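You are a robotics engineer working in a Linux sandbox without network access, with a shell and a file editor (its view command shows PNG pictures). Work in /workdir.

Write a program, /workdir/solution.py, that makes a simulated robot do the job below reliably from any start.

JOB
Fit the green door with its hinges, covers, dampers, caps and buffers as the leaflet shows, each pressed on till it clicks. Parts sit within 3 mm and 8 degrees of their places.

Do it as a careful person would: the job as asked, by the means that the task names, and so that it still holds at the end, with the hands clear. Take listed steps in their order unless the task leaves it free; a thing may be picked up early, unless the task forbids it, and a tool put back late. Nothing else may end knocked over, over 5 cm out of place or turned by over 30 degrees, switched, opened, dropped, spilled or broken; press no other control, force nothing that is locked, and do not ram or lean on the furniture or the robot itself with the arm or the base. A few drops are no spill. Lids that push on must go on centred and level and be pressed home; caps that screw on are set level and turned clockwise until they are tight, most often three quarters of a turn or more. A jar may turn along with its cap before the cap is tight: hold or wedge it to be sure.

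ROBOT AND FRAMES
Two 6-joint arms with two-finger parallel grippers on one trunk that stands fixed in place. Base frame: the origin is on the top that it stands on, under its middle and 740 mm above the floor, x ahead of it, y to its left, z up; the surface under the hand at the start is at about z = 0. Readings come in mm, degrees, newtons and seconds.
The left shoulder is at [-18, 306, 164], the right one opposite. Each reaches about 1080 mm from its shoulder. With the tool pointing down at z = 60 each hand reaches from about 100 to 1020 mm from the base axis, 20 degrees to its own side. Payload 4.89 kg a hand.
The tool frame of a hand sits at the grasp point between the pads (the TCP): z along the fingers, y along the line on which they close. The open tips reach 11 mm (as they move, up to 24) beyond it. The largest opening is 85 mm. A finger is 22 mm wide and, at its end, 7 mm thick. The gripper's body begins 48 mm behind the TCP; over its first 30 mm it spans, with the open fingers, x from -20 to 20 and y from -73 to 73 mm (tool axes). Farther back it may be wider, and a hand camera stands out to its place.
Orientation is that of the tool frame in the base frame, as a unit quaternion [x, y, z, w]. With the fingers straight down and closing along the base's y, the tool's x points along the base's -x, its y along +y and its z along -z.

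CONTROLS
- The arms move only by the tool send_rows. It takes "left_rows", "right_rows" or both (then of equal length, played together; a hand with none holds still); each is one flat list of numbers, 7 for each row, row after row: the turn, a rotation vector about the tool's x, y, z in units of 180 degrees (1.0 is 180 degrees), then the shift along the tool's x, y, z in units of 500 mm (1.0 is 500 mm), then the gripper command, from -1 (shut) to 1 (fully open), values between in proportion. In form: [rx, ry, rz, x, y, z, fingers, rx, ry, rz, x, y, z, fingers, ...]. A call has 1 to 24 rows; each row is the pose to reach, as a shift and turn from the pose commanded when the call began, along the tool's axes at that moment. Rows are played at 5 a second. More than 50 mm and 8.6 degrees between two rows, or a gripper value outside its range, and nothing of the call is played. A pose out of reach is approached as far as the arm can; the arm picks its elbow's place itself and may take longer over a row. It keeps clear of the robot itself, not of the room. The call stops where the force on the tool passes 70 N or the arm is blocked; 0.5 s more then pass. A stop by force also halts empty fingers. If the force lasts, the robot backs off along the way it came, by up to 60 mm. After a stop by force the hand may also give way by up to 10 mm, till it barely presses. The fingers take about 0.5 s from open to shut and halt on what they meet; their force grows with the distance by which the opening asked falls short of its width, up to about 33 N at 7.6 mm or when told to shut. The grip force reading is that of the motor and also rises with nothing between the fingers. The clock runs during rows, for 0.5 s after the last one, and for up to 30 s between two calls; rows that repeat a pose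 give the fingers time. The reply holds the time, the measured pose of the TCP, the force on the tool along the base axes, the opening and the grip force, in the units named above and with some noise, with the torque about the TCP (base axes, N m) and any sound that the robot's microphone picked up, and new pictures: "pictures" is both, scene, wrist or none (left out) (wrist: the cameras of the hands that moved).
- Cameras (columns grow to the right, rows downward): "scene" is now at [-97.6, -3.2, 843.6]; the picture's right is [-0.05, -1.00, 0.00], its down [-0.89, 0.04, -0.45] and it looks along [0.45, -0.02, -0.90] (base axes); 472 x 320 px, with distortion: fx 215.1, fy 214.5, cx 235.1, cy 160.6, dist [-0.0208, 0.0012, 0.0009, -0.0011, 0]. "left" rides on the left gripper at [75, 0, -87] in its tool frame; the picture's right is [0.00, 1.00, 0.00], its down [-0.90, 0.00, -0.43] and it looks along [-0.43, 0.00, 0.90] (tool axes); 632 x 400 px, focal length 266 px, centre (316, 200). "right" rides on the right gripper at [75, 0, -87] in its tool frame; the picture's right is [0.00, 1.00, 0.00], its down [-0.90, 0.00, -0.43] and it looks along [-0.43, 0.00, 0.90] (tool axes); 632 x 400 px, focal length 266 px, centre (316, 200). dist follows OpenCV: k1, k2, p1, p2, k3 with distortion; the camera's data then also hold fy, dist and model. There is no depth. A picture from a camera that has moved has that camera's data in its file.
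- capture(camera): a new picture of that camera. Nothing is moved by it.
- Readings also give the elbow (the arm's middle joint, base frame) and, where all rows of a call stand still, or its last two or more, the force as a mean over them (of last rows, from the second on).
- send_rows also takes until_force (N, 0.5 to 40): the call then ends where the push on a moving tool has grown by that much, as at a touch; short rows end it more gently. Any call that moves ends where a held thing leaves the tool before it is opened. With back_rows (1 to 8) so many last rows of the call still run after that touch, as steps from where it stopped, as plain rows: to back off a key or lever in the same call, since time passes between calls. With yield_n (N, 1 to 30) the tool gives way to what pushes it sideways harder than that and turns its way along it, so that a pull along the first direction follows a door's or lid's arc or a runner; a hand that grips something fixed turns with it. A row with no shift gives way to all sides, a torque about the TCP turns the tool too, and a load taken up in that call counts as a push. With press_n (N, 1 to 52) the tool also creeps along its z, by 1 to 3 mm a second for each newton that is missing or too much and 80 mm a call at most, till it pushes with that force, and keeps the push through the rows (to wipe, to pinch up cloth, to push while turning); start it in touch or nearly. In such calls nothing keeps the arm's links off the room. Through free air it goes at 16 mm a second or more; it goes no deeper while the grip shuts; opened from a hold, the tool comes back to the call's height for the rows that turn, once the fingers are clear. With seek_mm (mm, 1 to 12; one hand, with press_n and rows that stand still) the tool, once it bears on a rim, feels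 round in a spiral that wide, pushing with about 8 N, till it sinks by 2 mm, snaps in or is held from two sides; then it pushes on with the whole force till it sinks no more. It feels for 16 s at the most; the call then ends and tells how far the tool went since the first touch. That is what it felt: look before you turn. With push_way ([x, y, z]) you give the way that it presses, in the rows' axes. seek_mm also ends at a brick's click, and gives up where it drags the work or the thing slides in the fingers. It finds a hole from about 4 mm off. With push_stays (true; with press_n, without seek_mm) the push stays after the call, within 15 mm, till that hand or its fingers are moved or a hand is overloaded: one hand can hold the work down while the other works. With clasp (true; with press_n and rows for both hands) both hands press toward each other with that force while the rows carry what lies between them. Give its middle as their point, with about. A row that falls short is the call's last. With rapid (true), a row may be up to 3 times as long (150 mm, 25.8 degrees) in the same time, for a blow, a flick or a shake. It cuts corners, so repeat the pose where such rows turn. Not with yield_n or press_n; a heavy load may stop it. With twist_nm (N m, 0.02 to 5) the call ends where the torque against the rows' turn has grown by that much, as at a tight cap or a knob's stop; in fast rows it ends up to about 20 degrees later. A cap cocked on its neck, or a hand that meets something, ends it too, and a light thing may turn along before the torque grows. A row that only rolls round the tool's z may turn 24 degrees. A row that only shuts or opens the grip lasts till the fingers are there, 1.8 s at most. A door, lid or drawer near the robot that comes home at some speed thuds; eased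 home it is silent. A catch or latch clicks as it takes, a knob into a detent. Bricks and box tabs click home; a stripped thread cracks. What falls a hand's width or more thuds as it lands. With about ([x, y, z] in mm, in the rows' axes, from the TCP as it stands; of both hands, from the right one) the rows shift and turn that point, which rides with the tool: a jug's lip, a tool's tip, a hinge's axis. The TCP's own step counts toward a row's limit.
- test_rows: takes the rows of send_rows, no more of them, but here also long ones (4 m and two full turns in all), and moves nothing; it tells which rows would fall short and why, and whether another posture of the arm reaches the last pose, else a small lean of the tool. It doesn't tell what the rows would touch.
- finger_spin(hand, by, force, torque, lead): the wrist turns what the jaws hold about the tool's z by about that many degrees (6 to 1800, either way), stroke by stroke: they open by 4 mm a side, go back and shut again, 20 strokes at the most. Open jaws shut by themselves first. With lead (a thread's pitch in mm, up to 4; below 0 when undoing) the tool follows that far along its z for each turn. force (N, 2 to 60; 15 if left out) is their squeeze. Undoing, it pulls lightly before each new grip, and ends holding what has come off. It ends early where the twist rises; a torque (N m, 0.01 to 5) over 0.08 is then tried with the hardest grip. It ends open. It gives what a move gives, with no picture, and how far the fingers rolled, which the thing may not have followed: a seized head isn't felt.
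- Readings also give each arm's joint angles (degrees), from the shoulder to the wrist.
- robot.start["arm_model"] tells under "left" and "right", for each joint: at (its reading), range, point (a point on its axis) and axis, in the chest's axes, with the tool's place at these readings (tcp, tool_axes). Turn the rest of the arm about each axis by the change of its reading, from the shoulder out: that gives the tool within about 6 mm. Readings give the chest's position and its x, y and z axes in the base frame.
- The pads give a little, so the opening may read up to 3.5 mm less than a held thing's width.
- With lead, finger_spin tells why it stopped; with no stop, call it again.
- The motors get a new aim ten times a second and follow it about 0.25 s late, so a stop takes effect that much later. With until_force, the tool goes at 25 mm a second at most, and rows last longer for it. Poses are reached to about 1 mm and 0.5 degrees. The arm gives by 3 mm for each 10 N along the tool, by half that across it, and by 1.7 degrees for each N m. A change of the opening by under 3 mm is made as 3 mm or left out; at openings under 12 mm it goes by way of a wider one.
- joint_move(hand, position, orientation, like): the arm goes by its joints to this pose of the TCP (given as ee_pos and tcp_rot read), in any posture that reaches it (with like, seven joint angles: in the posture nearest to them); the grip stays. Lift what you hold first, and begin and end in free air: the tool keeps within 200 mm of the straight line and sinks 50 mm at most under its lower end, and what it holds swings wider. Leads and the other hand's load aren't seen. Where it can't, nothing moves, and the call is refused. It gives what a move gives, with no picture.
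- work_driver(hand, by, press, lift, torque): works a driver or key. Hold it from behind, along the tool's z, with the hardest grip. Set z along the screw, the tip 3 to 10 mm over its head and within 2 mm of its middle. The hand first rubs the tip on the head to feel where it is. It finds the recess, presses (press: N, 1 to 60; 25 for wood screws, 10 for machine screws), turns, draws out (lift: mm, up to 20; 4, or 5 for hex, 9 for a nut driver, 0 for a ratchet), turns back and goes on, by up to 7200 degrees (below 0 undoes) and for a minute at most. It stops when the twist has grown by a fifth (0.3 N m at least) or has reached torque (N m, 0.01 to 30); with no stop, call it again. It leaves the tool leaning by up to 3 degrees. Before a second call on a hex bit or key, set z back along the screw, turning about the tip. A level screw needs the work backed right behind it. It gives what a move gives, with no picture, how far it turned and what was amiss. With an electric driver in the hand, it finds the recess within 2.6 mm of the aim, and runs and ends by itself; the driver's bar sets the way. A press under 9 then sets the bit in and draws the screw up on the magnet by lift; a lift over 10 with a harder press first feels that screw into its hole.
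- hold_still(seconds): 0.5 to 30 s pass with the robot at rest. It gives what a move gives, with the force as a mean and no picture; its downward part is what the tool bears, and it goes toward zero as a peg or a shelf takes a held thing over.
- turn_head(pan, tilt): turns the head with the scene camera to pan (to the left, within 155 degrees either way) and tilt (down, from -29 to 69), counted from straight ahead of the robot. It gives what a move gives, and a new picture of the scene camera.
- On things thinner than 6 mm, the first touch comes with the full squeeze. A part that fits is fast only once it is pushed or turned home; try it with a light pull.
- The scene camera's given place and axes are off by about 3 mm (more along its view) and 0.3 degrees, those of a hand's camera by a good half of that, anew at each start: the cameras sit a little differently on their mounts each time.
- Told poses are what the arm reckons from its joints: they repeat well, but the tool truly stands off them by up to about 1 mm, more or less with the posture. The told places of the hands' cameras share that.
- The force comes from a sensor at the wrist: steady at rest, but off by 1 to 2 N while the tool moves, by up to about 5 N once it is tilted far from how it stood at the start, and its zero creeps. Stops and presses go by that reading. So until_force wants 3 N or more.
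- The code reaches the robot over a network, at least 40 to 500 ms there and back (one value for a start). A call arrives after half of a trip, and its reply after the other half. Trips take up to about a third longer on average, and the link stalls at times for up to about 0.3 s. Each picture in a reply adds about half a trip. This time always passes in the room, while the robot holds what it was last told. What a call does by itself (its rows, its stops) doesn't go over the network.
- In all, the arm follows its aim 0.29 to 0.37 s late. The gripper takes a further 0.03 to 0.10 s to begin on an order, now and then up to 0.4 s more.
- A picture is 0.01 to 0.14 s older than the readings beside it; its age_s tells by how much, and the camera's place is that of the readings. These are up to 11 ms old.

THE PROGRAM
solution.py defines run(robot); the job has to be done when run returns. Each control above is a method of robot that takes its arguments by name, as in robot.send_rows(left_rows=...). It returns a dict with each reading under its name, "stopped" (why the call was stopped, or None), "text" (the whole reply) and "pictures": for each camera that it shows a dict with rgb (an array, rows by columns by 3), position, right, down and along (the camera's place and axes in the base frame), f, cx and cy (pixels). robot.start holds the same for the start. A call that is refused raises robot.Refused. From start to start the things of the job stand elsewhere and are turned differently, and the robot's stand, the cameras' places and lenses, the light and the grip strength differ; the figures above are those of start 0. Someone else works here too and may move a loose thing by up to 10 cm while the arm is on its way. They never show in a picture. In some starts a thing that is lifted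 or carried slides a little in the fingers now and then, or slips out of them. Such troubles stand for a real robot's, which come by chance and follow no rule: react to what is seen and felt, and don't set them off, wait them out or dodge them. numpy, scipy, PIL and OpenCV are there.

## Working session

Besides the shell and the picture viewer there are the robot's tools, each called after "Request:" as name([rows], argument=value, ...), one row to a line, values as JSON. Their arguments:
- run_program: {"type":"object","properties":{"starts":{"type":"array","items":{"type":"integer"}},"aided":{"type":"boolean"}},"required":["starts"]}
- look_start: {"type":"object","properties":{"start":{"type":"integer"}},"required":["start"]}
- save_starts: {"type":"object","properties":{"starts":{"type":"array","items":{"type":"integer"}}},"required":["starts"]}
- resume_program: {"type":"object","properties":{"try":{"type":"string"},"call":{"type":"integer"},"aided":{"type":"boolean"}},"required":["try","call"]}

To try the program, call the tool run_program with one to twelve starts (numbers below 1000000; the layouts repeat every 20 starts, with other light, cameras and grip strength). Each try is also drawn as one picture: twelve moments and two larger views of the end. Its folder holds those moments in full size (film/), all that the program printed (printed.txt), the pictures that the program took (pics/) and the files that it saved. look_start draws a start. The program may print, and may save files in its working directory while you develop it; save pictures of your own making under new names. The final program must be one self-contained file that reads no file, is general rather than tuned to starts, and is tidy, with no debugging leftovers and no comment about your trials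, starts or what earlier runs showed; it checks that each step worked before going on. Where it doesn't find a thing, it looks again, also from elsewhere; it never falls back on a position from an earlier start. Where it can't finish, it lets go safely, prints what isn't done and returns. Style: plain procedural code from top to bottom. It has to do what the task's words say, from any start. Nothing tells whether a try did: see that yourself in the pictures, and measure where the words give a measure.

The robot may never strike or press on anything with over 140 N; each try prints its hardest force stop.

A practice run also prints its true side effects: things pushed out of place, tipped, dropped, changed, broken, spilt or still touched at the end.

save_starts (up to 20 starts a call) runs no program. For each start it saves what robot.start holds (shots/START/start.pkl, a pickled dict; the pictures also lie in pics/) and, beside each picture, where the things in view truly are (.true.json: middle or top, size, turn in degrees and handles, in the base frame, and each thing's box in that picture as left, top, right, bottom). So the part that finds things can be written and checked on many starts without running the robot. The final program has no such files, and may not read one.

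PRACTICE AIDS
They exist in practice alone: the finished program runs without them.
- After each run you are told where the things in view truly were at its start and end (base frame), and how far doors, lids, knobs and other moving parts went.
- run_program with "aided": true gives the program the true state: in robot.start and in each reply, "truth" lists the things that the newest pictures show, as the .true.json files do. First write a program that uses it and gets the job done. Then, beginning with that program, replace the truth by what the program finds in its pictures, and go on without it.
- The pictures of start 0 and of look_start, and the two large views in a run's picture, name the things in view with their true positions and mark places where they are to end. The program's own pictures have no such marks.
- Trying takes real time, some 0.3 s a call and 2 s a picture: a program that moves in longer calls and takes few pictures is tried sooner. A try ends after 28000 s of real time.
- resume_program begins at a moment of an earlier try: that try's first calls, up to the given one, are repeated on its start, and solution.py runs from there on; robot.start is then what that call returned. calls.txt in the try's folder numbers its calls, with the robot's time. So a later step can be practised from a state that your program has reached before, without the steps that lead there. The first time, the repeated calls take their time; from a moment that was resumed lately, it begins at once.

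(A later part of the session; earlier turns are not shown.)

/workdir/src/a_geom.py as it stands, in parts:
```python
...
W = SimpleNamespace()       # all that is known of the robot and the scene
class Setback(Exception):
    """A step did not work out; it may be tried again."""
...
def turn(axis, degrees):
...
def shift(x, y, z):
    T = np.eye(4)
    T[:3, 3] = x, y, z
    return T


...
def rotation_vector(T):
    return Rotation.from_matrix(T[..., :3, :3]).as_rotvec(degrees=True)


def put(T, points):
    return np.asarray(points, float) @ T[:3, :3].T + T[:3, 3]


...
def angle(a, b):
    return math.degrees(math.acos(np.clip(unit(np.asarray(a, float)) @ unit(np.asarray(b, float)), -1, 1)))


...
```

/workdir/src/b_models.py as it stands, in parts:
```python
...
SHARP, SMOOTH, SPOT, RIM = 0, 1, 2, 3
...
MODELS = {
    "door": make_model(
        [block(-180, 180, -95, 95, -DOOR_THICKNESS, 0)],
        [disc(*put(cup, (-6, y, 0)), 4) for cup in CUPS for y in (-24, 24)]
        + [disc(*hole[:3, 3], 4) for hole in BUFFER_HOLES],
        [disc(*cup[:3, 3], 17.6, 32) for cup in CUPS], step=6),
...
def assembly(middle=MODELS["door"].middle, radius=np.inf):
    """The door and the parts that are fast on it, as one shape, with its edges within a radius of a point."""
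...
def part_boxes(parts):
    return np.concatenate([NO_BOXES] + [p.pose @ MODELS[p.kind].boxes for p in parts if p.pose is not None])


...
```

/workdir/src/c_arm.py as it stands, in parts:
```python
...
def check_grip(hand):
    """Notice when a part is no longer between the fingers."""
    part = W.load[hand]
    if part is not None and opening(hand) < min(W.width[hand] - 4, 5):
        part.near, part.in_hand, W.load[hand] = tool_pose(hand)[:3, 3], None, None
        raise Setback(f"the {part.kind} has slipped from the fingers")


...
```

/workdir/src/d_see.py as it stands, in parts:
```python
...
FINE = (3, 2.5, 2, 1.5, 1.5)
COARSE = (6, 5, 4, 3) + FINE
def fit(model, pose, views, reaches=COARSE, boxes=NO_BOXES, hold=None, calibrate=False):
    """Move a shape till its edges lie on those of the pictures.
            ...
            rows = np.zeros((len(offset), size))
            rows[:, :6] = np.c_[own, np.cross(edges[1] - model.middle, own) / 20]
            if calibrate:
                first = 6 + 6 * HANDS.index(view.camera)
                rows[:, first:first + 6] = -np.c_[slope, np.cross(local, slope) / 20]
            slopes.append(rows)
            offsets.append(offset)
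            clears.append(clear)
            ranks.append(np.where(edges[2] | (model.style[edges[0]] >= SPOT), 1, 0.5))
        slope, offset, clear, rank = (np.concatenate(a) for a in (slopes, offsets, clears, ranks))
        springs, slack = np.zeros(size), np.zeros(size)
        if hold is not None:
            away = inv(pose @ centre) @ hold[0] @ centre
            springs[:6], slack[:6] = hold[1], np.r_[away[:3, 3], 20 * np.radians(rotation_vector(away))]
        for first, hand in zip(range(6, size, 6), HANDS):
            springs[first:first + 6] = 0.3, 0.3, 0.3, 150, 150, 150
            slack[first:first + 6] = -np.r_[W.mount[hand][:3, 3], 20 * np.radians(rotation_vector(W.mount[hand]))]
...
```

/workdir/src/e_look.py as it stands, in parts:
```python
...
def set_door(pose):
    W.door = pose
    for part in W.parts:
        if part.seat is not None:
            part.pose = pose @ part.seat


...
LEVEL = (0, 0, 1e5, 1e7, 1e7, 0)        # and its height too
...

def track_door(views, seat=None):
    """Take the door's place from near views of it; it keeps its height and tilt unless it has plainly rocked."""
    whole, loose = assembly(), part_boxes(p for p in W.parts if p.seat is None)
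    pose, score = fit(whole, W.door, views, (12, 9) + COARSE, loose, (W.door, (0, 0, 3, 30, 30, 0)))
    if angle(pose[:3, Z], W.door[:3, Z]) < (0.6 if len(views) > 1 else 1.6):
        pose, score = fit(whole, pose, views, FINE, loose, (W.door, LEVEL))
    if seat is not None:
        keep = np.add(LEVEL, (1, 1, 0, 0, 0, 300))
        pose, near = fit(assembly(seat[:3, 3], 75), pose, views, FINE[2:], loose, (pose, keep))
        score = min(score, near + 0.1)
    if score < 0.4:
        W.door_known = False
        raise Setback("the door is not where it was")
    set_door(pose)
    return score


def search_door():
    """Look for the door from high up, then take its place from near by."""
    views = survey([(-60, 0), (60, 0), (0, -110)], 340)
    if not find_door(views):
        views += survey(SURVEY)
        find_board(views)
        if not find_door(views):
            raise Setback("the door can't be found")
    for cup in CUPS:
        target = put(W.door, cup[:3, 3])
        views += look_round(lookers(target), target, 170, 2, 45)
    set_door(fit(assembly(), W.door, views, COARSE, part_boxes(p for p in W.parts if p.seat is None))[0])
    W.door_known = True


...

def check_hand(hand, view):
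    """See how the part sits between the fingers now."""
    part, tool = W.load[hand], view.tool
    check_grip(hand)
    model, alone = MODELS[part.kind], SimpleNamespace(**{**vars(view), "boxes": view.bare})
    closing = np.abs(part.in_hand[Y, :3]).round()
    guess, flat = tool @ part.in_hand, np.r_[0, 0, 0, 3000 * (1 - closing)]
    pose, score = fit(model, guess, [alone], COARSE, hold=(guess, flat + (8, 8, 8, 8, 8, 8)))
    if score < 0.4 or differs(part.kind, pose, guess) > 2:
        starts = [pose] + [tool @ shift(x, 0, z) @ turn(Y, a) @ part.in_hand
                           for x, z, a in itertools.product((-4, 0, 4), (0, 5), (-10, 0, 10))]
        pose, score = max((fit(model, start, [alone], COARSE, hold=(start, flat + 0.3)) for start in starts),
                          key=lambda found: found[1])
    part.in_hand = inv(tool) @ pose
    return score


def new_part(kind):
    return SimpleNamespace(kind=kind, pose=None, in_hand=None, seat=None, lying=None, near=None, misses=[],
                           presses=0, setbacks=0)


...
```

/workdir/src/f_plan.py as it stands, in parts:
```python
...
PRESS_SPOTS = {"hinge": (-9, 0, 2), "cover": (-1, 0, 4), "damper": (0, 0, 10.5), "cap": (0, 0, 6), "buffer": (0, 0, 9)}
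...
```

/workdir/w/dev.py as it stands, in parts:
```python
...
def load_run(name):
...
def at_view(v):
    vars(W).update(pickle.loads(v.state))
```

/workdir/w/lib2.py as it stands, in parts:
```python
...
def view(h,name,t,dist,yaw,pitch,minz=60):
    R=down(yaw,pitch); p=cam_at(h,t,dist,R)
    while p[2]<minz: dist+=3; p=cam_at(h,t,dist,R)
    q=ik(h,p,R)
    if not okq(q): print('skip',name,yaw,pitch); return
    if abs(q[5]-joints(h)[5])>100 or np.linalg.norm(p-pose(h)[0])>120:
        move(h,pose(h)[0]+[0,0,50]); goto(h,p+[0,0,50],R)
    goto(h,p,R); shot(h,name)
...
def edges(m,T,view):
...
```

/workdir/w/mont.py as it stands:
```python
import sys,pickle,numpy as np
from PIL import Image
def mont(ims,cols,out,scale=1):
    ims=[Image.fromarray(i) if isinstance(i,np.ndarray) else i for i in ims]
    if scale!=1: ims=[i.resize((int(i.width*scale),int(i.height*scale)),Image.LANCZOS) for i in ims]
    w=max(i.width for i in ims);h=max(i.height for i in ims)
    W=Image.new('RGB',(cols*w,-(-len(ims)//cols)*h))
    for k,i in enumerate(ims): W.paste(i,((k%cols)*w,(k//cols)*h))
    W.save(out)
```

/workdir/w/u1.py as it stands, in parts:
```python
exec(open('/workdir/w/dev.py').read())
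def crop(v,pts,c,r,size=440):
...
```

View /workdir/w/a.png

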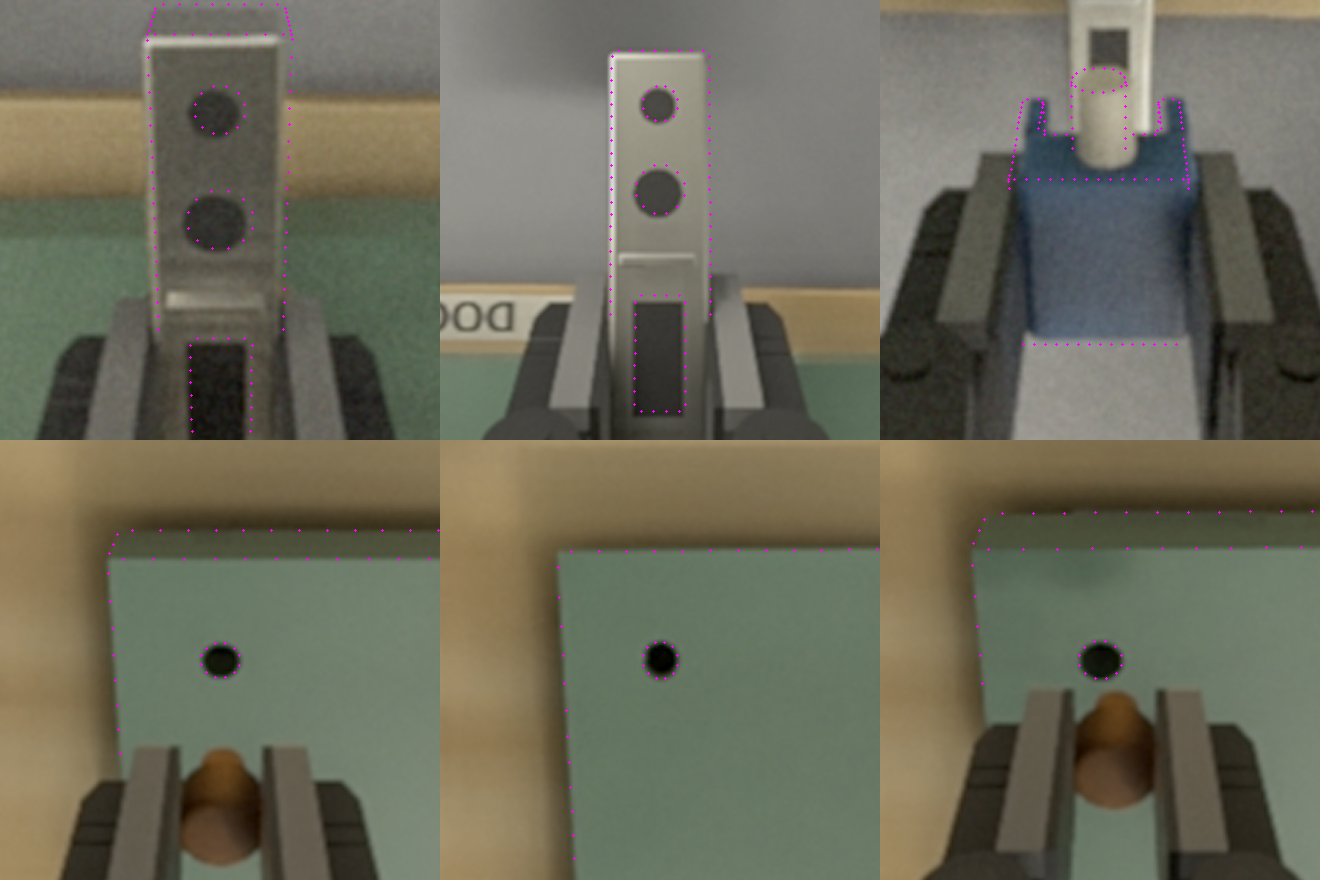

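```bash
cd /workdir && cat > w/sub.py <<'E'
def sub(path, old, new, count=1):
    path='/workdir/'+path
    s=open(path).read()
    assert old in s, (path, old)
    open(path,'w').write(s.replace(old,new,count))
def between(path, a, b, new):
    path='/workdir/'+path
    s=open(path).read(); i=s.index(a); j=s.index(b,i) if b else len(s)
    open(path,'w').write(s[:i]+new+s[j:])
E
python3 - <<'E'
exec(open('/workdir/w/sub.py').read())
sub('src/d_see.py','ranks.append(np.where(edges[2] | (model.style[edges[0]] >= SPOT), 1, 0.5))','ranks.append(np.where(edges[2], 1, np.array([0.5, 0.5, 2, 1])[model.style[edges[0]].astype(int)]))')
between('src/e_look.py','def track_door','def search_door','''def track_door(views, seat=None):
    """Take the door's place from near views of it; it keeps its height and tilt unless it has plainly rocked."""
    whole, loose = assembly(), part_boxes(p for p in W.parts if p.seat is None)
    pose, score = fit(whole, W.door, views, (12, 9) + COARSE, loose, (W.door, LEVEL))
    rocked, better = fit(whole, pose, views, (9,) + COARSE, loose, (pose, (0, 0, 3, 30, 30, 0)))
    if better > score + (0.03 if len(views) > 1 else 0.1) and angle(rocked[:3, Z], pose[:3, Z]) > 0.5:
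        pose, score = rocked, better
    if seat is not None:
        keep = np.add(LEVEL, (1, 1, 0, 0, 0, 300))
        pose, near = fit(assembly(seat[:3, 3], 75), pose, views, FINE, loose, (pose, keep))
        score = min(score, near + 0.1)
    if score < 0.4:
        W.door_known = False
        raise Setback("the door is not where it was")
    set_door(pose)
    return score


''')
between('src/e_look.py','def check_hand','def new_part','''def check_hand(hand, view):
    """See how the part sits between the fingers now; it counts as slid only if that fits plainly better."""
    check_grip(hand)
    part, tool = W.load[hand], view.tool
    model, alone = MODELS[part.kind], SimpleNamespace(**{**vars(view), "boxes": view.bare})
    closing = np.abs(part.in_hand[Y, :3]).round()
    guess, flat = tool @ part.in_hand, np.r_[0, 0, 0, 3000 * (1 - closing)]
    pose, score = fit(model, guess, [alone], FINE, hold=(guess, flat + np.r_[30 * (1 - closing), 60, 60, 60]))
    starts = [tool @ shift(x, 0, z) @ turn(Y, a) @ part.in_hand
              for x, z in ((0, 0), (-4, 0), (4, 0), (0, 4), (0, 8), (0, -4)) for a in (-10, 0, 10)]
    slid, better = max((fit(model, start, [alone], COARSE, hold=(start, flat + 1)) for start in starts),
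                       key=lambda found: found[1])
    if better > 1.15 * score + 0.03:
        pose, score = slid, better
    part.in_hand = inv(tool) @ pose
    return score


''')
E
cat > w/u4.py <<'E'
exec(open('/workdir/w/dev.py').read())
cases=[]
for run in sys.argv[1:]:
    vs,log=load_run(run); last=None
    for v in vs:
        at_view(v); p=W.load.get(v.camera)
        if p is None: last=None; continue
        if last is None: last=p.in_hand; n=0
        n+=1
        if n not in (1,3): continue
        out=[]; t=time.time()
        for P in (np.eye(4),shift(3,0,0),shift(0,0,-3),shift(0,0,-7),turn(Y,8),shift(-2,0,-2)@turn(Y,-12)):
            p.in_hand=P@last; s=check_hand(v.camera,v); d=p.in_hand@inv(last); c=put(last,PRESS_SPOTS[p.kind]) ; e=put(d,c)-c
            out.append(f"{s:.2f}[{e[0]:.1f} {e[1]:.1f} {e[2]:.1f} {rotation_vector(d)[1]:.0f}]")
        print(v.number,p.kind[:3],'x%+.0f'%last[0,0],' '.join(out),'%.1fs'%((time.time()-t)/6))
E
python3 w/u4.py 011_start0 > w/o1 & python3 w/u4.py 011_start1 > w/o2; wait; cat w/o1 w/o2
```

```text
31 hin x+1 0.23[-0.0 0.3 0.1 0] 0.27[-0.6 -0.7 1.9 -9] 0.29[-2.2 -0.2 2.6 -2] 0.28[-5.1 -0.3 -13.9 -14] 0.28[-2.1 -0.1 2.5 -2] 0.30[-8.9 -0.7 -5.4 -4] 0.4s
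33 hin x+1 0.31[-3.8 -0.7 4.3 -5] 0.28[-2.9 -0.7 -7.0 -12] 0.30[-7.0 -0.6 -12.2 -14] 0.29[-3.0 -0.7 -7.0 -13] 0.30[-2.2 -0.2 2.4 -2] 0.24[-7.3 -0.6 -11.2 -12] 0.3s
46 hin x+1 0.26[-0.0 -0.6 0.2 0] 0.33[-0.3 -0.5 1.0 2] 0.32[0.4 -0.9 1.1 -3] 0.31[0.1 -0.7 1.0 -1] 0.33[-0.3 -0.5 1.0 2] 0.33[-0.1 -0.5 0.9 2] 0.3s
48 hin x+1 0.26[-0.0 0.2 0.1 0] 0.33[-0.4 -0.9 1.2 2] 0.33[0.3 -1.3 1.3 -3] 0.32[-0.0 -1.1 1.2 -0] 0.33[-0.4 -1.0 1.2 2] 0.33[-2.1 -1.1 2.5 1] 0.2s
53 hin x+1 0.33[-2.2 -0.3 1.4 1] 0.30[5.5 0.1 -2.5 -15] 0.33[-0.4 -0.4 0.4 -1] 0.33[-0.4 -0.4 0.4 -1] 0.32[-0.9 -0.2 0.5 2] 0.31[0.8 -0.4 -2.4 -3] 0.2s
55 hin x+1 0.30[0.0 -0.3 0.2 0] 0.35[-0.2 -0.1 0.2 2] 0.35[-0.2 -0.1 0.2 2] 0.35[-0.2 -0.1 0.2 2] 0.32[-1.0 -0.2 0.7 2] 0.31[1.3 -0.3 -2.4 -3] 0.2s
60 cov x+0 0.80[-0.6 0.1 1.7 2] 0.80[-0.6 0.1 1.7 2] 0.81[-0.7 0.1 1.9 1] 0.81[-0.7 0.1 1.9 1] 0.81[-0.7 0.1 1.9 1] 0.76[-3.0 0.1 3.2 4] 0.2s
62 cov x+0 0.78[0.8 0.6 1.1 0] 0.76[-0.5 0.6 1.6 2] 0.79[0.7 0.6 1.4 -0] 0.79[0.7 0.6 1.4 -0] 0.79[0.7 0.6 1.4 -0] 0.78[0.8 0.6 0.9 0] 0.2s
69 cov x-1 0.81[-2.1 0.7 -0.4 12] 0.78[-2.3 0.6 -0.1 12] 0.80[-1.2 0.4 -1.7 13] 0.78[-0.6 -0.2 -2.4 13] 0.80[-1.1 0.2 -1.8 13] 0.78[-2.3 0.5 -0.1 12] 0.2s
71 cov x-1 0.82[-1.9 0.5 -0.3 12] 0.81[-2.0 0.5 -0.0 12] 0.82[-1.1 0.3 -1.3 13] 0.79[-0.7 -0.1 -1.8 13] 0.82[-2.1 0.5 -0.0 12] 0.73[-3.9 -0.7 2.5 10] 0.2s
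76 dam x+0 0.64[-0.0 0.0 0.0 0] 0.67[-0.9 0.0 0.8 2] 0.67[-0.8 0.0 1.0 1] 0.67[-0.8 0.0 1.0 1] 0.68[-1.7 0.1 0.9 6] 0.66[-2.0 0.2 2.6 2] 0.2s
78 dam x+0 0.59[0.0 -0.3 0.1 0] 0.66[-1.0 -0.3 0.8 3] 0.66[-1.0 -0.3 0.9 3] 0.66[-1.0 -0.3 0.9 3] 0.69[-1.7 -0.3 0.9 6] 0.62[-1.9 -0.3 2.2 2] 0.2s
85 dam x+0 0.64[0.1 -0.7 0.1 0] 0.78[0.5 -0.8 0.3 -3] 0.79[-0.3 -0.7 1.4 -3] 0.79[-0.2 -0.7 1.3 -3] 0.76[0.6 -0.8 0.2 -3] 0.75[-1.5 -0.6 1.9 1] 0.2s
87 dam x-1 0.61[0.0 1.1 0.1 0] 0.69[-0.5 1.0 1.2 1] 0.69[-0.6 1.0 1.3 1] 0.69[-0.6 1.0 1.3 1] 0.69[-0.5 1.0 1.2 1] 0.65[-1.2 0.9 2.3 -0] 0.2s
89 dam x-1 0.59[-0.0 0.9 0.1 0] 0.70[-0.8 0.8 1.6 1] 0.71[-0.8 0.8 1.7 1] 0.71[-0.8 0.8 1.7 1] 0.70[-0.8 0.8 1.6 0] 0.69[-1.4 0.7 2.6 -0] 0.2s
95 cap x+1 0.59[-0.0 -0.3 -0.0 0] 0.60[0.9 -0.3 -1.3 1] 0.59[1.1 -0.3 -1.8 1] 0.59[1.1 -0.3 -1.8 1] 0.60[1.0 -0.3 -1.3 1] 0.61[0.9 -0.3 -1.3 1] 0.1s
97 cap x+1 0.58[-0.1 -0.5 -0.0 0] 0.59[-0.4 -0.5 0.3 -0] 0.59[-0.4 -0.5 0.4 -0] 0.59[-0.4 -0.5 0.4 -0] 0.59[-0.4 -0.5 0.3 -0] 0.57[-0.4 -0.5 0.1 -1] 0.1s
104 cap x-1 0.75[-0.7 -0.6 -0.5 1] 0.74[-0.8 -0.6 -0.3 1] 0.74[-0.9 -0.7 -0.2 1] 0.74[-0.9 -0.7 -0.2 1] 0.74[-0.8 -0.6 -0.3 1] 0.74[-0.9 -0.6 -0.3 1] 0.1s
106 cap x-1 0.64[-0.3 -0.9 -0.2 0] 0.69[-0.7 -0.9 -0.0 0] 0.70[-0.7 -0.9 0.1 1] 0.70[-0.7 -0.9 0.1 1] 0.70[-0.7 -0.9 0.0 1] 0.69[-0.7 -0.9 0.1 0] 0.1s
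118 buf x-0 0.44[-0.1 -0.6 -0.1 0] 0.54[-0.7 -0.5 0.0 1] 0.54[-0.8 -0.5 0.3 1] 0.54[-0.8 -0.5 0.3 1] 0.53[-0.8 -0.5 0.5 -1] 0.52[0.2 -0.5 -1.2 -1] 0.1s
120 buf x+1 0.57[-1.5 -0.4 3.1 -1] 0.49[-0.1 -0.3 0.8 -1] 0.58[-2.0 -0.4 3.7 -1] 0.52[-0.1 -0.3 1.1 -2] 0.59[-1.7 -0.3 3.3 -1] 0.58[-1.8 -0.3 3.3 -1] 0.1s
122 buf x+1 0.57[-1.5 -0.1 3.1 -1] 0.51[-0.0 -0.0 0.9 -1] 0.57[-1.9 -0.1 3.7 -0] 0.55[-0.0 -0.1 1.2 -2] 0.57[-1.6 -0.1 3.3 -1] 0.58[-1.7 -0.1 3.3 -1] 0.1s
23 hin x+1 0.27[0.1 0.6 0.2 0] 0.29[2.2 0.3 -0.9 -5] 0.28[-1.1 0.6 1.8 -2] 0.27[-0.3 0.6 0.7 -0] 0.29[-1.1 0.6 1.7 -2] 0.31[-3.0 1.0 3.8 -3] 0.3s
25 hin x+1 0.29[-0.1 0.6 -0.0 -0] 0.29[3.1 0.5 -2.5 -5] 0.31[-0.5 0.6 0.6 -1] 0.31[-0.5 0.6 0.6 -1] 0.31[-1.5 1.2 1.7 -2] 0.29[-3.2 1.1 3.6 -3] 0.3s
32 hin x-1 0.43[1.1 -0.2 1.2 -1] 0.44[1.1 -0.2 1.2 -1] 0.42[1.5 -0.2 0.0 -0] 0.37[1.2 0.3 1.7 -7] 0.44[1.1 -0.2 1.2 -1] 0.38[-1.1 -0.4 7.2 -0] 0.3s
34 hin x-1 0.39[0.4 0.1 1.1 3] 0.39[0.8 0.2 0.6 0] 0.42[0.6 0.2 1.1 -1] 0.42[0.6 0.2 1.1 -1] 0.42[0.7 0.2 0.7 -0] 0.39[0.4 0.6 2.5 -7] 0.3s
61 cov x+1 0.58[1.5 -0.4 -4.9 9] 0.57[-0.2 0.3 -2.2 8] 0.56[1.2 -0.5 -4.2 9] 0.57[2.0 -0.3 -5.6 9] 0.57[1.4 -0.4 -4.8 8] 0.52[-1.6 -0.4 -0.3 3] 0.2s
63 cov x+1 0.60[1.4 0.1 -4.9 9] 0.55[-0.5 -1.1 -2.0 8] 0.59[1.1 0.1 -4.5 9] 0.59[1.8 0.0 -5.5 9] 0.60[1.3 0.1 -4.8 9] 0.53[-1.7 -0.0 -0.4 4] 0.2s
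```

```bash
cd /workdir && wc -l src/*.py && cat src/a_geom.py src/b_models.py
```

```text
  137 src/a_geom.py
  180 src/b_models.py
  314 src/c_arm.py
  238 src/d_see.py
  208 src/d_tparts.py
  273 src/e_look.py
  393 src/f_plan.py
  213 src/g_act.py
  165 src/z_run.py
 2121 total
"""Fit a cupboard door with its hinges, covers, dampers, caps and buffers.

Lengths are in mm, angles in degrees, forces in newtons. A pose is a 4 x 4 matrix. A box is a
4 x 4 matrix that maps the cube from -1 to 1 onto it.
"""
import contextlib
import functools
import itertools
import math
from types import SimpleNamespace

import cv2
import numpy as np
from numpy.linalg import inv, norm
from scipy.optimize import linprog
from scipy.spatial import ConvexHull
from scipy.spatial.transform import Rotation

X, Y, Z = 0, 1, 2
HANDS = ("left", "right")
OTHER = {"left": "right", "right": "left"}
W = SimpleNamespace()       # all that is known of the robot and the scene


class Setback(Exception):
    """A step did not work out; it may be tried again."""


class NoView(Setback):
    """No camera can be brought to where it would see a place."""


# ---------------------------------------------------------------- geometry

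def turn(axis, degrees):
    a = np.radians(degrees)
    i, j = (axis + 1) % 3, (axis + 2) % 3
    T = np.zeros(np.shape(a) + (4, 4))
    T[..., axis, axis] = T[..., 3, 3] = 1
    T[..., i, i] = T[..., j, j] = np.cos(a)
    T[..., j, i] = np.sin(a)
    T[..., i, j] = -np.sin(a)
    return T


def shift(x, y, z):
    T = np.eye(4)
    T[:3, 3] = x, y, z
    return T


def spin(vector):
    T = np.eye(4)
    T[:3, :3] = Rotation.from_rotvec(vector, degrees=True).as_matrix()
    return T


def rotation_vector(T):
    return Rotation.from_matrix(T[..., :3, :3]).as_rotvec(degrees=True)


def put(T, points):
    return np.asarray(points, float) @ T[:3, :3].T + T[:3, 3]


def unit(v):
    return v / (norm(v, axis=-1, keepdims=True) + 1e-12)


def angle(a, b):
    return math.degrees(math.acos(np.clip(unit(np.asarray(a, float)) @ unit(np.asarray(b, float)), -1, 1)))


def heading(T):
    return math.degrees(math.atan2(T[1, 0], T[0, 0]))


def apart(A, B):
    """Distance and angle between two poses."""
    return norm(A[:3, 3] - B[:3, 3]), norm(rotation_vector(inv(A) @ B))


def box(x0, x1, y0, y1, z0, z1):
    return shift((x0 + x1) / 2, (y0 + y1) / 2, (z0 + z1) / 2) @ np.diag(
        [abs(x1 - x0) / 2, abs(y1 - y0) / 2, abs(z1 - z0) / 2, 1])


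CUBE = np.array(list(itertools.product((-1.0, 1.0), repeat=3)))
NO_BOXES = np.zeros((0, 4, 4))
DOWN = np.diag([-1.0, 1, -1, 1])        # the tool with its fingers straight down
UP = np.array([0.0, 0, 1])


def corners(boxes):
    return CUBE @ boxes[..., :3, :3].swapaxes(-1, -2) + boxes[..., None, :3, 3]


def point_gaps(points, boxes):
    """Distance of each point from each box, negative inside."""
    half = norm(boxes[:, :3, :3], axis=1)
    axes = (boxes[:, :3, :3] / half[:, None]).transpose(1, 0, 2)
    local = (points @ axes.reshape(3, -1)).reshape(points.shape[:-1] + half.shape)
    out = np.abs(local - np.einsum("mi,imj->mj", boxes[:, :3, 3], axes)) - half
    over = np.maximum(out, 0)
    return np.sqrt(np.einsum("...i,...i", over, over)) + np.minimum(out.max(-1), 0)


def box_gap(A, B, far=25.0):
    """The least gap between two sets of boxes (by separating axes), up to `far`."""
    if not len(A) or not len(B):
        return far
    radius = norm(A[:, :3, :3], axis=(1, 2))
    i, j = np.nonzero(point_gaps(A[:, :3, 3], B) < radius[:, None] + far)
    if not len(i):
        return far
    a, b = A[i, :3, :3], B[j, :3, :3]
    ea, eb = a.swapaxes(1, 2), b.swapaxes(1, 2)
    axes = unit(np.concatenate([ea, eb, np.cross(ea[:, :, None], eb[:, None]).reshape(-1, 9, 3)], 1))
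    gap = (np.abs(axes @ (A[i, :3, 3:] - B[j, :3, 3:]))[..., 0]
           - np.abs(axes @ a).sum(2) - np.abs(axes @ b).sum(2))
    return min(far, np.where(norm(axes, axis=2) > 0.99, gap, -np.inf).max(1).min())


def behind_boxes(points, eye, boxes):
    """Which of the points are hidden from the eye by one of the boxes."""
    if not len(boxes) or not len(points):
        return np.zeros(len(points), bool)
    middle = points.mean(0)
    line = eye + np.linspace(0, 1, 12)[:, None] * (middle - eye)
    slack = norm(points - middle, axis=1).max() + norm(middle - eye) / 20
    back = inv(boxes[point_gaps(line, boxes).min(0) < slack])
    start = (back[:, :3, :3] @ eye + back[:, :3, 3])[:, None]
    way = (points - eye) @ back[:, :3, :3].swapaxes(1, 2) + 1e-12
    a, b = (-1 - start) / way, (1 - start) / way
    return (np.maximum(np.minimum(a, b).max(2), 0) < np.minimum(np.maximum(a, b).min(2), 1)).any(0)


# ---------------------------------------------------------------- shapes of the things

def solid(points, rounding=0.0):
    points = np.array(points, float)
    hull = ConvexHull(points)
    low, high = points.min(0), points.max(0)
    return SimpleNamespace(points=points, hull=hull, rounding=rounding,
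                           planes=np.unique(hull.equations.round(5) + 0.0, axis=0),
                           box=box(low[X], high[X], low[Y], high[Y], low[Z], high[Z]))


def block(x0, x1, y0, y1, z0, z1, rounding=0.0):
    return solid(list(itertools.product((x0, x1), (y0, y1), (z0, z1))), rounding)


def circle(radius, count):
    a = np.arange(count) * 2 * np.pi / count
    return radius * np.c_[np.cos(a), np.sin(a)]


def peg(x, y, z0, z1, r0, r1, count=20, rounding=0.0):
    return solid([(x + a, y + b, z) for z, r in ((z0, r0), (z1, r1)) for a, b in circle(r, count)], rounding)


def prism(outline, half_width):
    return solid([(x, y, z) for x, z in outline for y in (-half_width, half_width)])


def disc(x, y, z, radius, count=12):
    """Outline of a round mark, as a polygon whose sides have their middles on the circle."""
    return np.c_[circle(radius / math.cos(math.pi / count), count) + (x, y), np.full(count, z)]


def within(solids, points):
    inside = np.zeros(len(points), bool)
    for s in solids:
        inside |= (points @ s.planes[:, :3].T + s.planes[:, 3]).max(1) < 0
    return inside


SHARP, SMOOTH, SPOT, RIM = 0, 1, 2, 3


def make_model(solids, spots=(), rims=(), step=1.5):
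    """A shape with points along all edges that a camera may see; spots are dark, rims of any shade."""
    rows = []

    def along(a, b):
        count = max(1, round(norm(b - a) / step))
        return a + np.outer((np.arange(count) + 0.5) / count, b - a)

    for s in solids:
        for i, triangle in enumerate(s.hull.simplices):
            for k, j in enumerate(s.hull.neighbors[i]):
                n1, n2 = s.hull.equations[i, :3], s.hull.equations[j, :3]
                if j < i or n1 @ n2 > 0.9999:
                    continue
                a, b = s.points[np.delete(triangle, k)]
                points = along(a, b)
                for p, q in ((n1, n2), (n2, n1)):
                    points = points[~within(solids, points + 0.2 * unit(p - q * (p @ q)) - 0.02 * q)]
                style = (SHARP, s.rounding) if n1 @ n2 < 0.8 else (SMOOTH, 0)
                rows += [np.r_[p, unit(b - a), n1, n2, style] for p in points]
    for outlines, style in ((spots, SPOT), (rims, RIM)):
        for outline in outlines:
            for a, b in zip(outline, np.roll(outline, -1, 0)):
                rows += [np.r_[p, unit(b - a), UP, UP, style, 0] for p in along(a, b)]
    rows = np.array(rows)
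    points = np.concatenate([s.points for s in solids])
    middle = (points.min(0) + points.max(0)) / 2
    return SimpleNamespace(solids=solids, boxes=np.array([s.box for s in solids]), points=points, middle=middle,
                           radius=norm(points - middle, axis=1).max(), at=rows[:, :3], along=rows[:, 3:6],
                           n1=rows[:, 6:9], n2=rows[:, 9:12], style=rows[:, 12], rounding=rows[:, 13:])


# The door and the board have their long sides along x. The door's origin is on its top, the board's on the
# table. A hinge's origin is the middle of its cup, level with the door's top; its arm runs along x.
DOOR_THICKNESS, BOARD_TOP, STRIP_TOP, JIG_TOP = 19.0, 9.0, 15.0, 25.0
CUPS = [shift(x, 72.5, 0) @ turn(Z, 90) for x in (-115, 115)]
BUFFER_HOLES = [shift(x, -73, 0) for x in (-158, 158)]
JIG_BORES = [shift(x, 54.6, JIG_TOP) @ turn(Z, 90) for x in (-258, 258)]
HINGE_DOTS = [(-6, -24, 2, 2.85), (-6, 24, 2, 2.85), (60, 0, 22, 3.95), (74, 0, 22, 2.9)]
HINGE_SLOT = np.array([(25, -4, 22), (43, -4, 22), (43, 4, 22), (25, 4, 22.0)])

MODELS = {
    "door": make_model(
        [block(-180, 180, -95, 95, -DOOR_THICKNESS, 0)],
        [disc(*put(cup, (-6, y, 0)), 4) for cup in CUPS for y in (-24, 24)]
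        + [disc(*hole[:3, 3], 4) for hole in BUFFER_HOLES],
        [disc(*cup[:3, 3], 17.6, 32) for cup in CUPS], step=6),
    "board": make_model(
        [block(-400, 400, -150, 150, 0, BOARD_TOP)]
        + [block(s * 100, s * 140, -125, 55, BOARD_TOP, STRIP_TOP) for s in (-1, 1)]
        + [block(s * 215, s * 385, 25, 95, BOARD_TOP, JIG_TOP) for s in (-1, 1)],
        [disc(*put(bore, (-6, y, 0)), 4) for bore in JIG_BORES for y in (-24, 24)]
        + [disc(x, 55, JIG_TOP, 4) for x in (-353, 353)],
        [disc(*bore[:3, 3], 17.8, 24) for bore in JIG_BORES], step=8),
    "hinge": make_model(
        [block(-18, 1, -31, 31, 0, 2), block(17, 83, -8, 8, 8, 22, 0.7), peg(0, 0, -11, 0, 17.2, 17.2, 24),
         peg(-6, -24, -9, 0, 3.8, 3.8, 12), peg(-6, 24, -9, 0, 3.8, 3.8, 12),
         prism([(4.5, 1), (4.5, 7), (7, 12.5), (11, 17), (17, 19.5), (17, 1)], 7.2),
         prism([(17, 1), (26, 1), (29.5, 8), (17, 8)], 7.2)],
        [disc(*dot) for dot in HINGE_DOTS] + [HINGE_SLOT], step=2),
    "cover": make_model(
        [block(-11.5, 11.5, -34.5, 34.5, -2, 4, 1.0),
         block(-11.5, 11.5, -34.5, -31.5, -4, -2), block(-11.5, 11.5, 31.5, 34.5, -4, -2)]),
    "damper": make_model(
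        [block(-14, 14, -11.5, 11.5, -1.5, 10.5, 1.2),
         block(-14, 14, -11.5, -8.5, -10.5, -1.5), block(-14, 14, 8.5, 11.5, -10.5, -1.5),
         solid([(x, a, 4.5 + b) for x in (-25, -14) for a, b in circle(3.5, 16)])]),
    "cap": make_model(
        [block(-15, 15, -11.2, 11.2, 3, 6, 0.5), block(-15, 15, -11.2, -8.4, -6, 3), block(-15, 15, 8.4, 11.2, -6, 3)]),
    "buffer": make_model([peg(0, 0, 0, 9, 7, 6.5), peg(0, 0, -9, 0, 3.8, 3.8)]),
}

# What stands round the board, in the board's axes.
LEAFLET = shift(0, 163, 0) @ turn(X, -28.7) @ box(-212, 212, 0, 10, 0, 305)
SURROUNDINGS = np.array([
    box(-700, 1500, -450, 400, -100, 0),        # table
    LEAFLET, box(-212, 212, 260, 400, 0, 170),  # leaflet and its stand
    box(-700, 1500, 365, 600, 0, 1200),         # wall behind
    box(-800, -590, -1200, 400, 0, 1200),       # wall to the left
    box(-700, 1500, 105, 400, 620, 1200), box(-700, 1500, 240, 400, 480, 620),      # shelf and its brackets
    box(545, 1500, -340, 400, 0, 60), box(680, 1500, -340, 400, 0, 170),            # the next bench
    box(620, 1500, 85, 400, 0, 130), box(620, 1500, 150, 400, 0, 275),              # and its leaflet
])
HEAD_POST = np.array([box(-50, 50, -50, 50, 0, 70), box(-110, 80, -30, 30, 65, 110),
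                      shift(-2, 0, 100) @ turn(Y, -9) @ box(-26, 26, -26, 26, 0, 700),
                      box(-220, -40, -90, 90, 740, 950)])


# The board with the wide bores of its jigs left open.
BOARD_BOXES = np.array(
    [*MODELS["board"].boxes[:3]]
    + [box(s * x0, s * x1, y0, y1, BOARD_TOP, z) for s in (-1, 1) for x0, x1, y0, y1, z in (
        (215, 240, 25, 95, JIG_TOP), (276, 385, 25, 95, JIG_TOP), (240, 276, 25, 36.6, JIG_TOP),
        (240, 276, 72.6, 95, JIG_TOP), (240, 276, 36, 73, JIG_TOP - 13))]
    + [bore @ turn(Z, a) @ box(17.8, 26, -8, 8, -13, 0) for bore in JIG_BORES for a in range(0, 360, 30) if a % 90])

# Where each kind of part belongs on the door.
SEATS = {
    "hinge": CUPS,
    "cover": [cup @ shift(-8.5, 0, 4.3) for cup in CUPS],
    "damper": [cup @ shift(34, 0, 23.5) for cup in CUPS],
    "cap": [cup @ shift(68, 0, 18.5) for cup in CUPS],
    "buffer": BUFFER_HOLES,
}


def assembly(middle=MODELS["door"].middle, radius=np.inf):
    """The door and the parts that are fast on it, as one shape, with its edges within a radius of a point."""
    pieces = [(MODELS["door"], np.eye(4))] + [(MODELS[p.kind], p.seat) for p in W.parts if p.seat is not None]
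    points = np.concatenate([put(T, m.at) for m, T in pieces])
    near = norm(points - middle, axis=1) < radius
    whole = SimpleNamespace(middle=middle, at=points[near])
    whole.solids = [SimpleNamespace(planes=s.planes @ inv(T)) for m, T in pieces for s in m.solids]
    for name in "along", "n1", "n2":
        setattr(whole, name, np.concatenate([getattr(m, name) @ T[:3, :3].T for m, T in pieces])[near])
    for name in "style", "rounding":
        setattr(whole, name, np.concatenate([getattr(m, name) for m, _ in pieces])[near])
    return whole


def free_seats(kind):
    taken = [p.seat[:3, 3] for p in W.parts if p.kind == kind and p.seat is not None]
    return [seat for seat in SEATS[kind] if all(norm(seat[:3, 3] - point) > 20 for point in taken)]


def fixed_boxes():
    return np.concatenate([W.board @ SURROUNDINGS, HEAD_POST, W.board @ BOARD_BOXES])


def part_boxes(parts):
    return np.concatenate([NO_BOXES] + [p.pose @ MODELS[p.kind].boxes for p in parts if p.pose is not None])


def scene_boxes(without=None):
    """Boxes round all that stands on or by the table, but for the part named."""
    door = NO_BOXES if W.door is None else W.door @ MODELS["door"].boxes
    return np.concatenate([fixed_boxes(), door, part_boxes(p for p in W.parts if p is not without)])
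```

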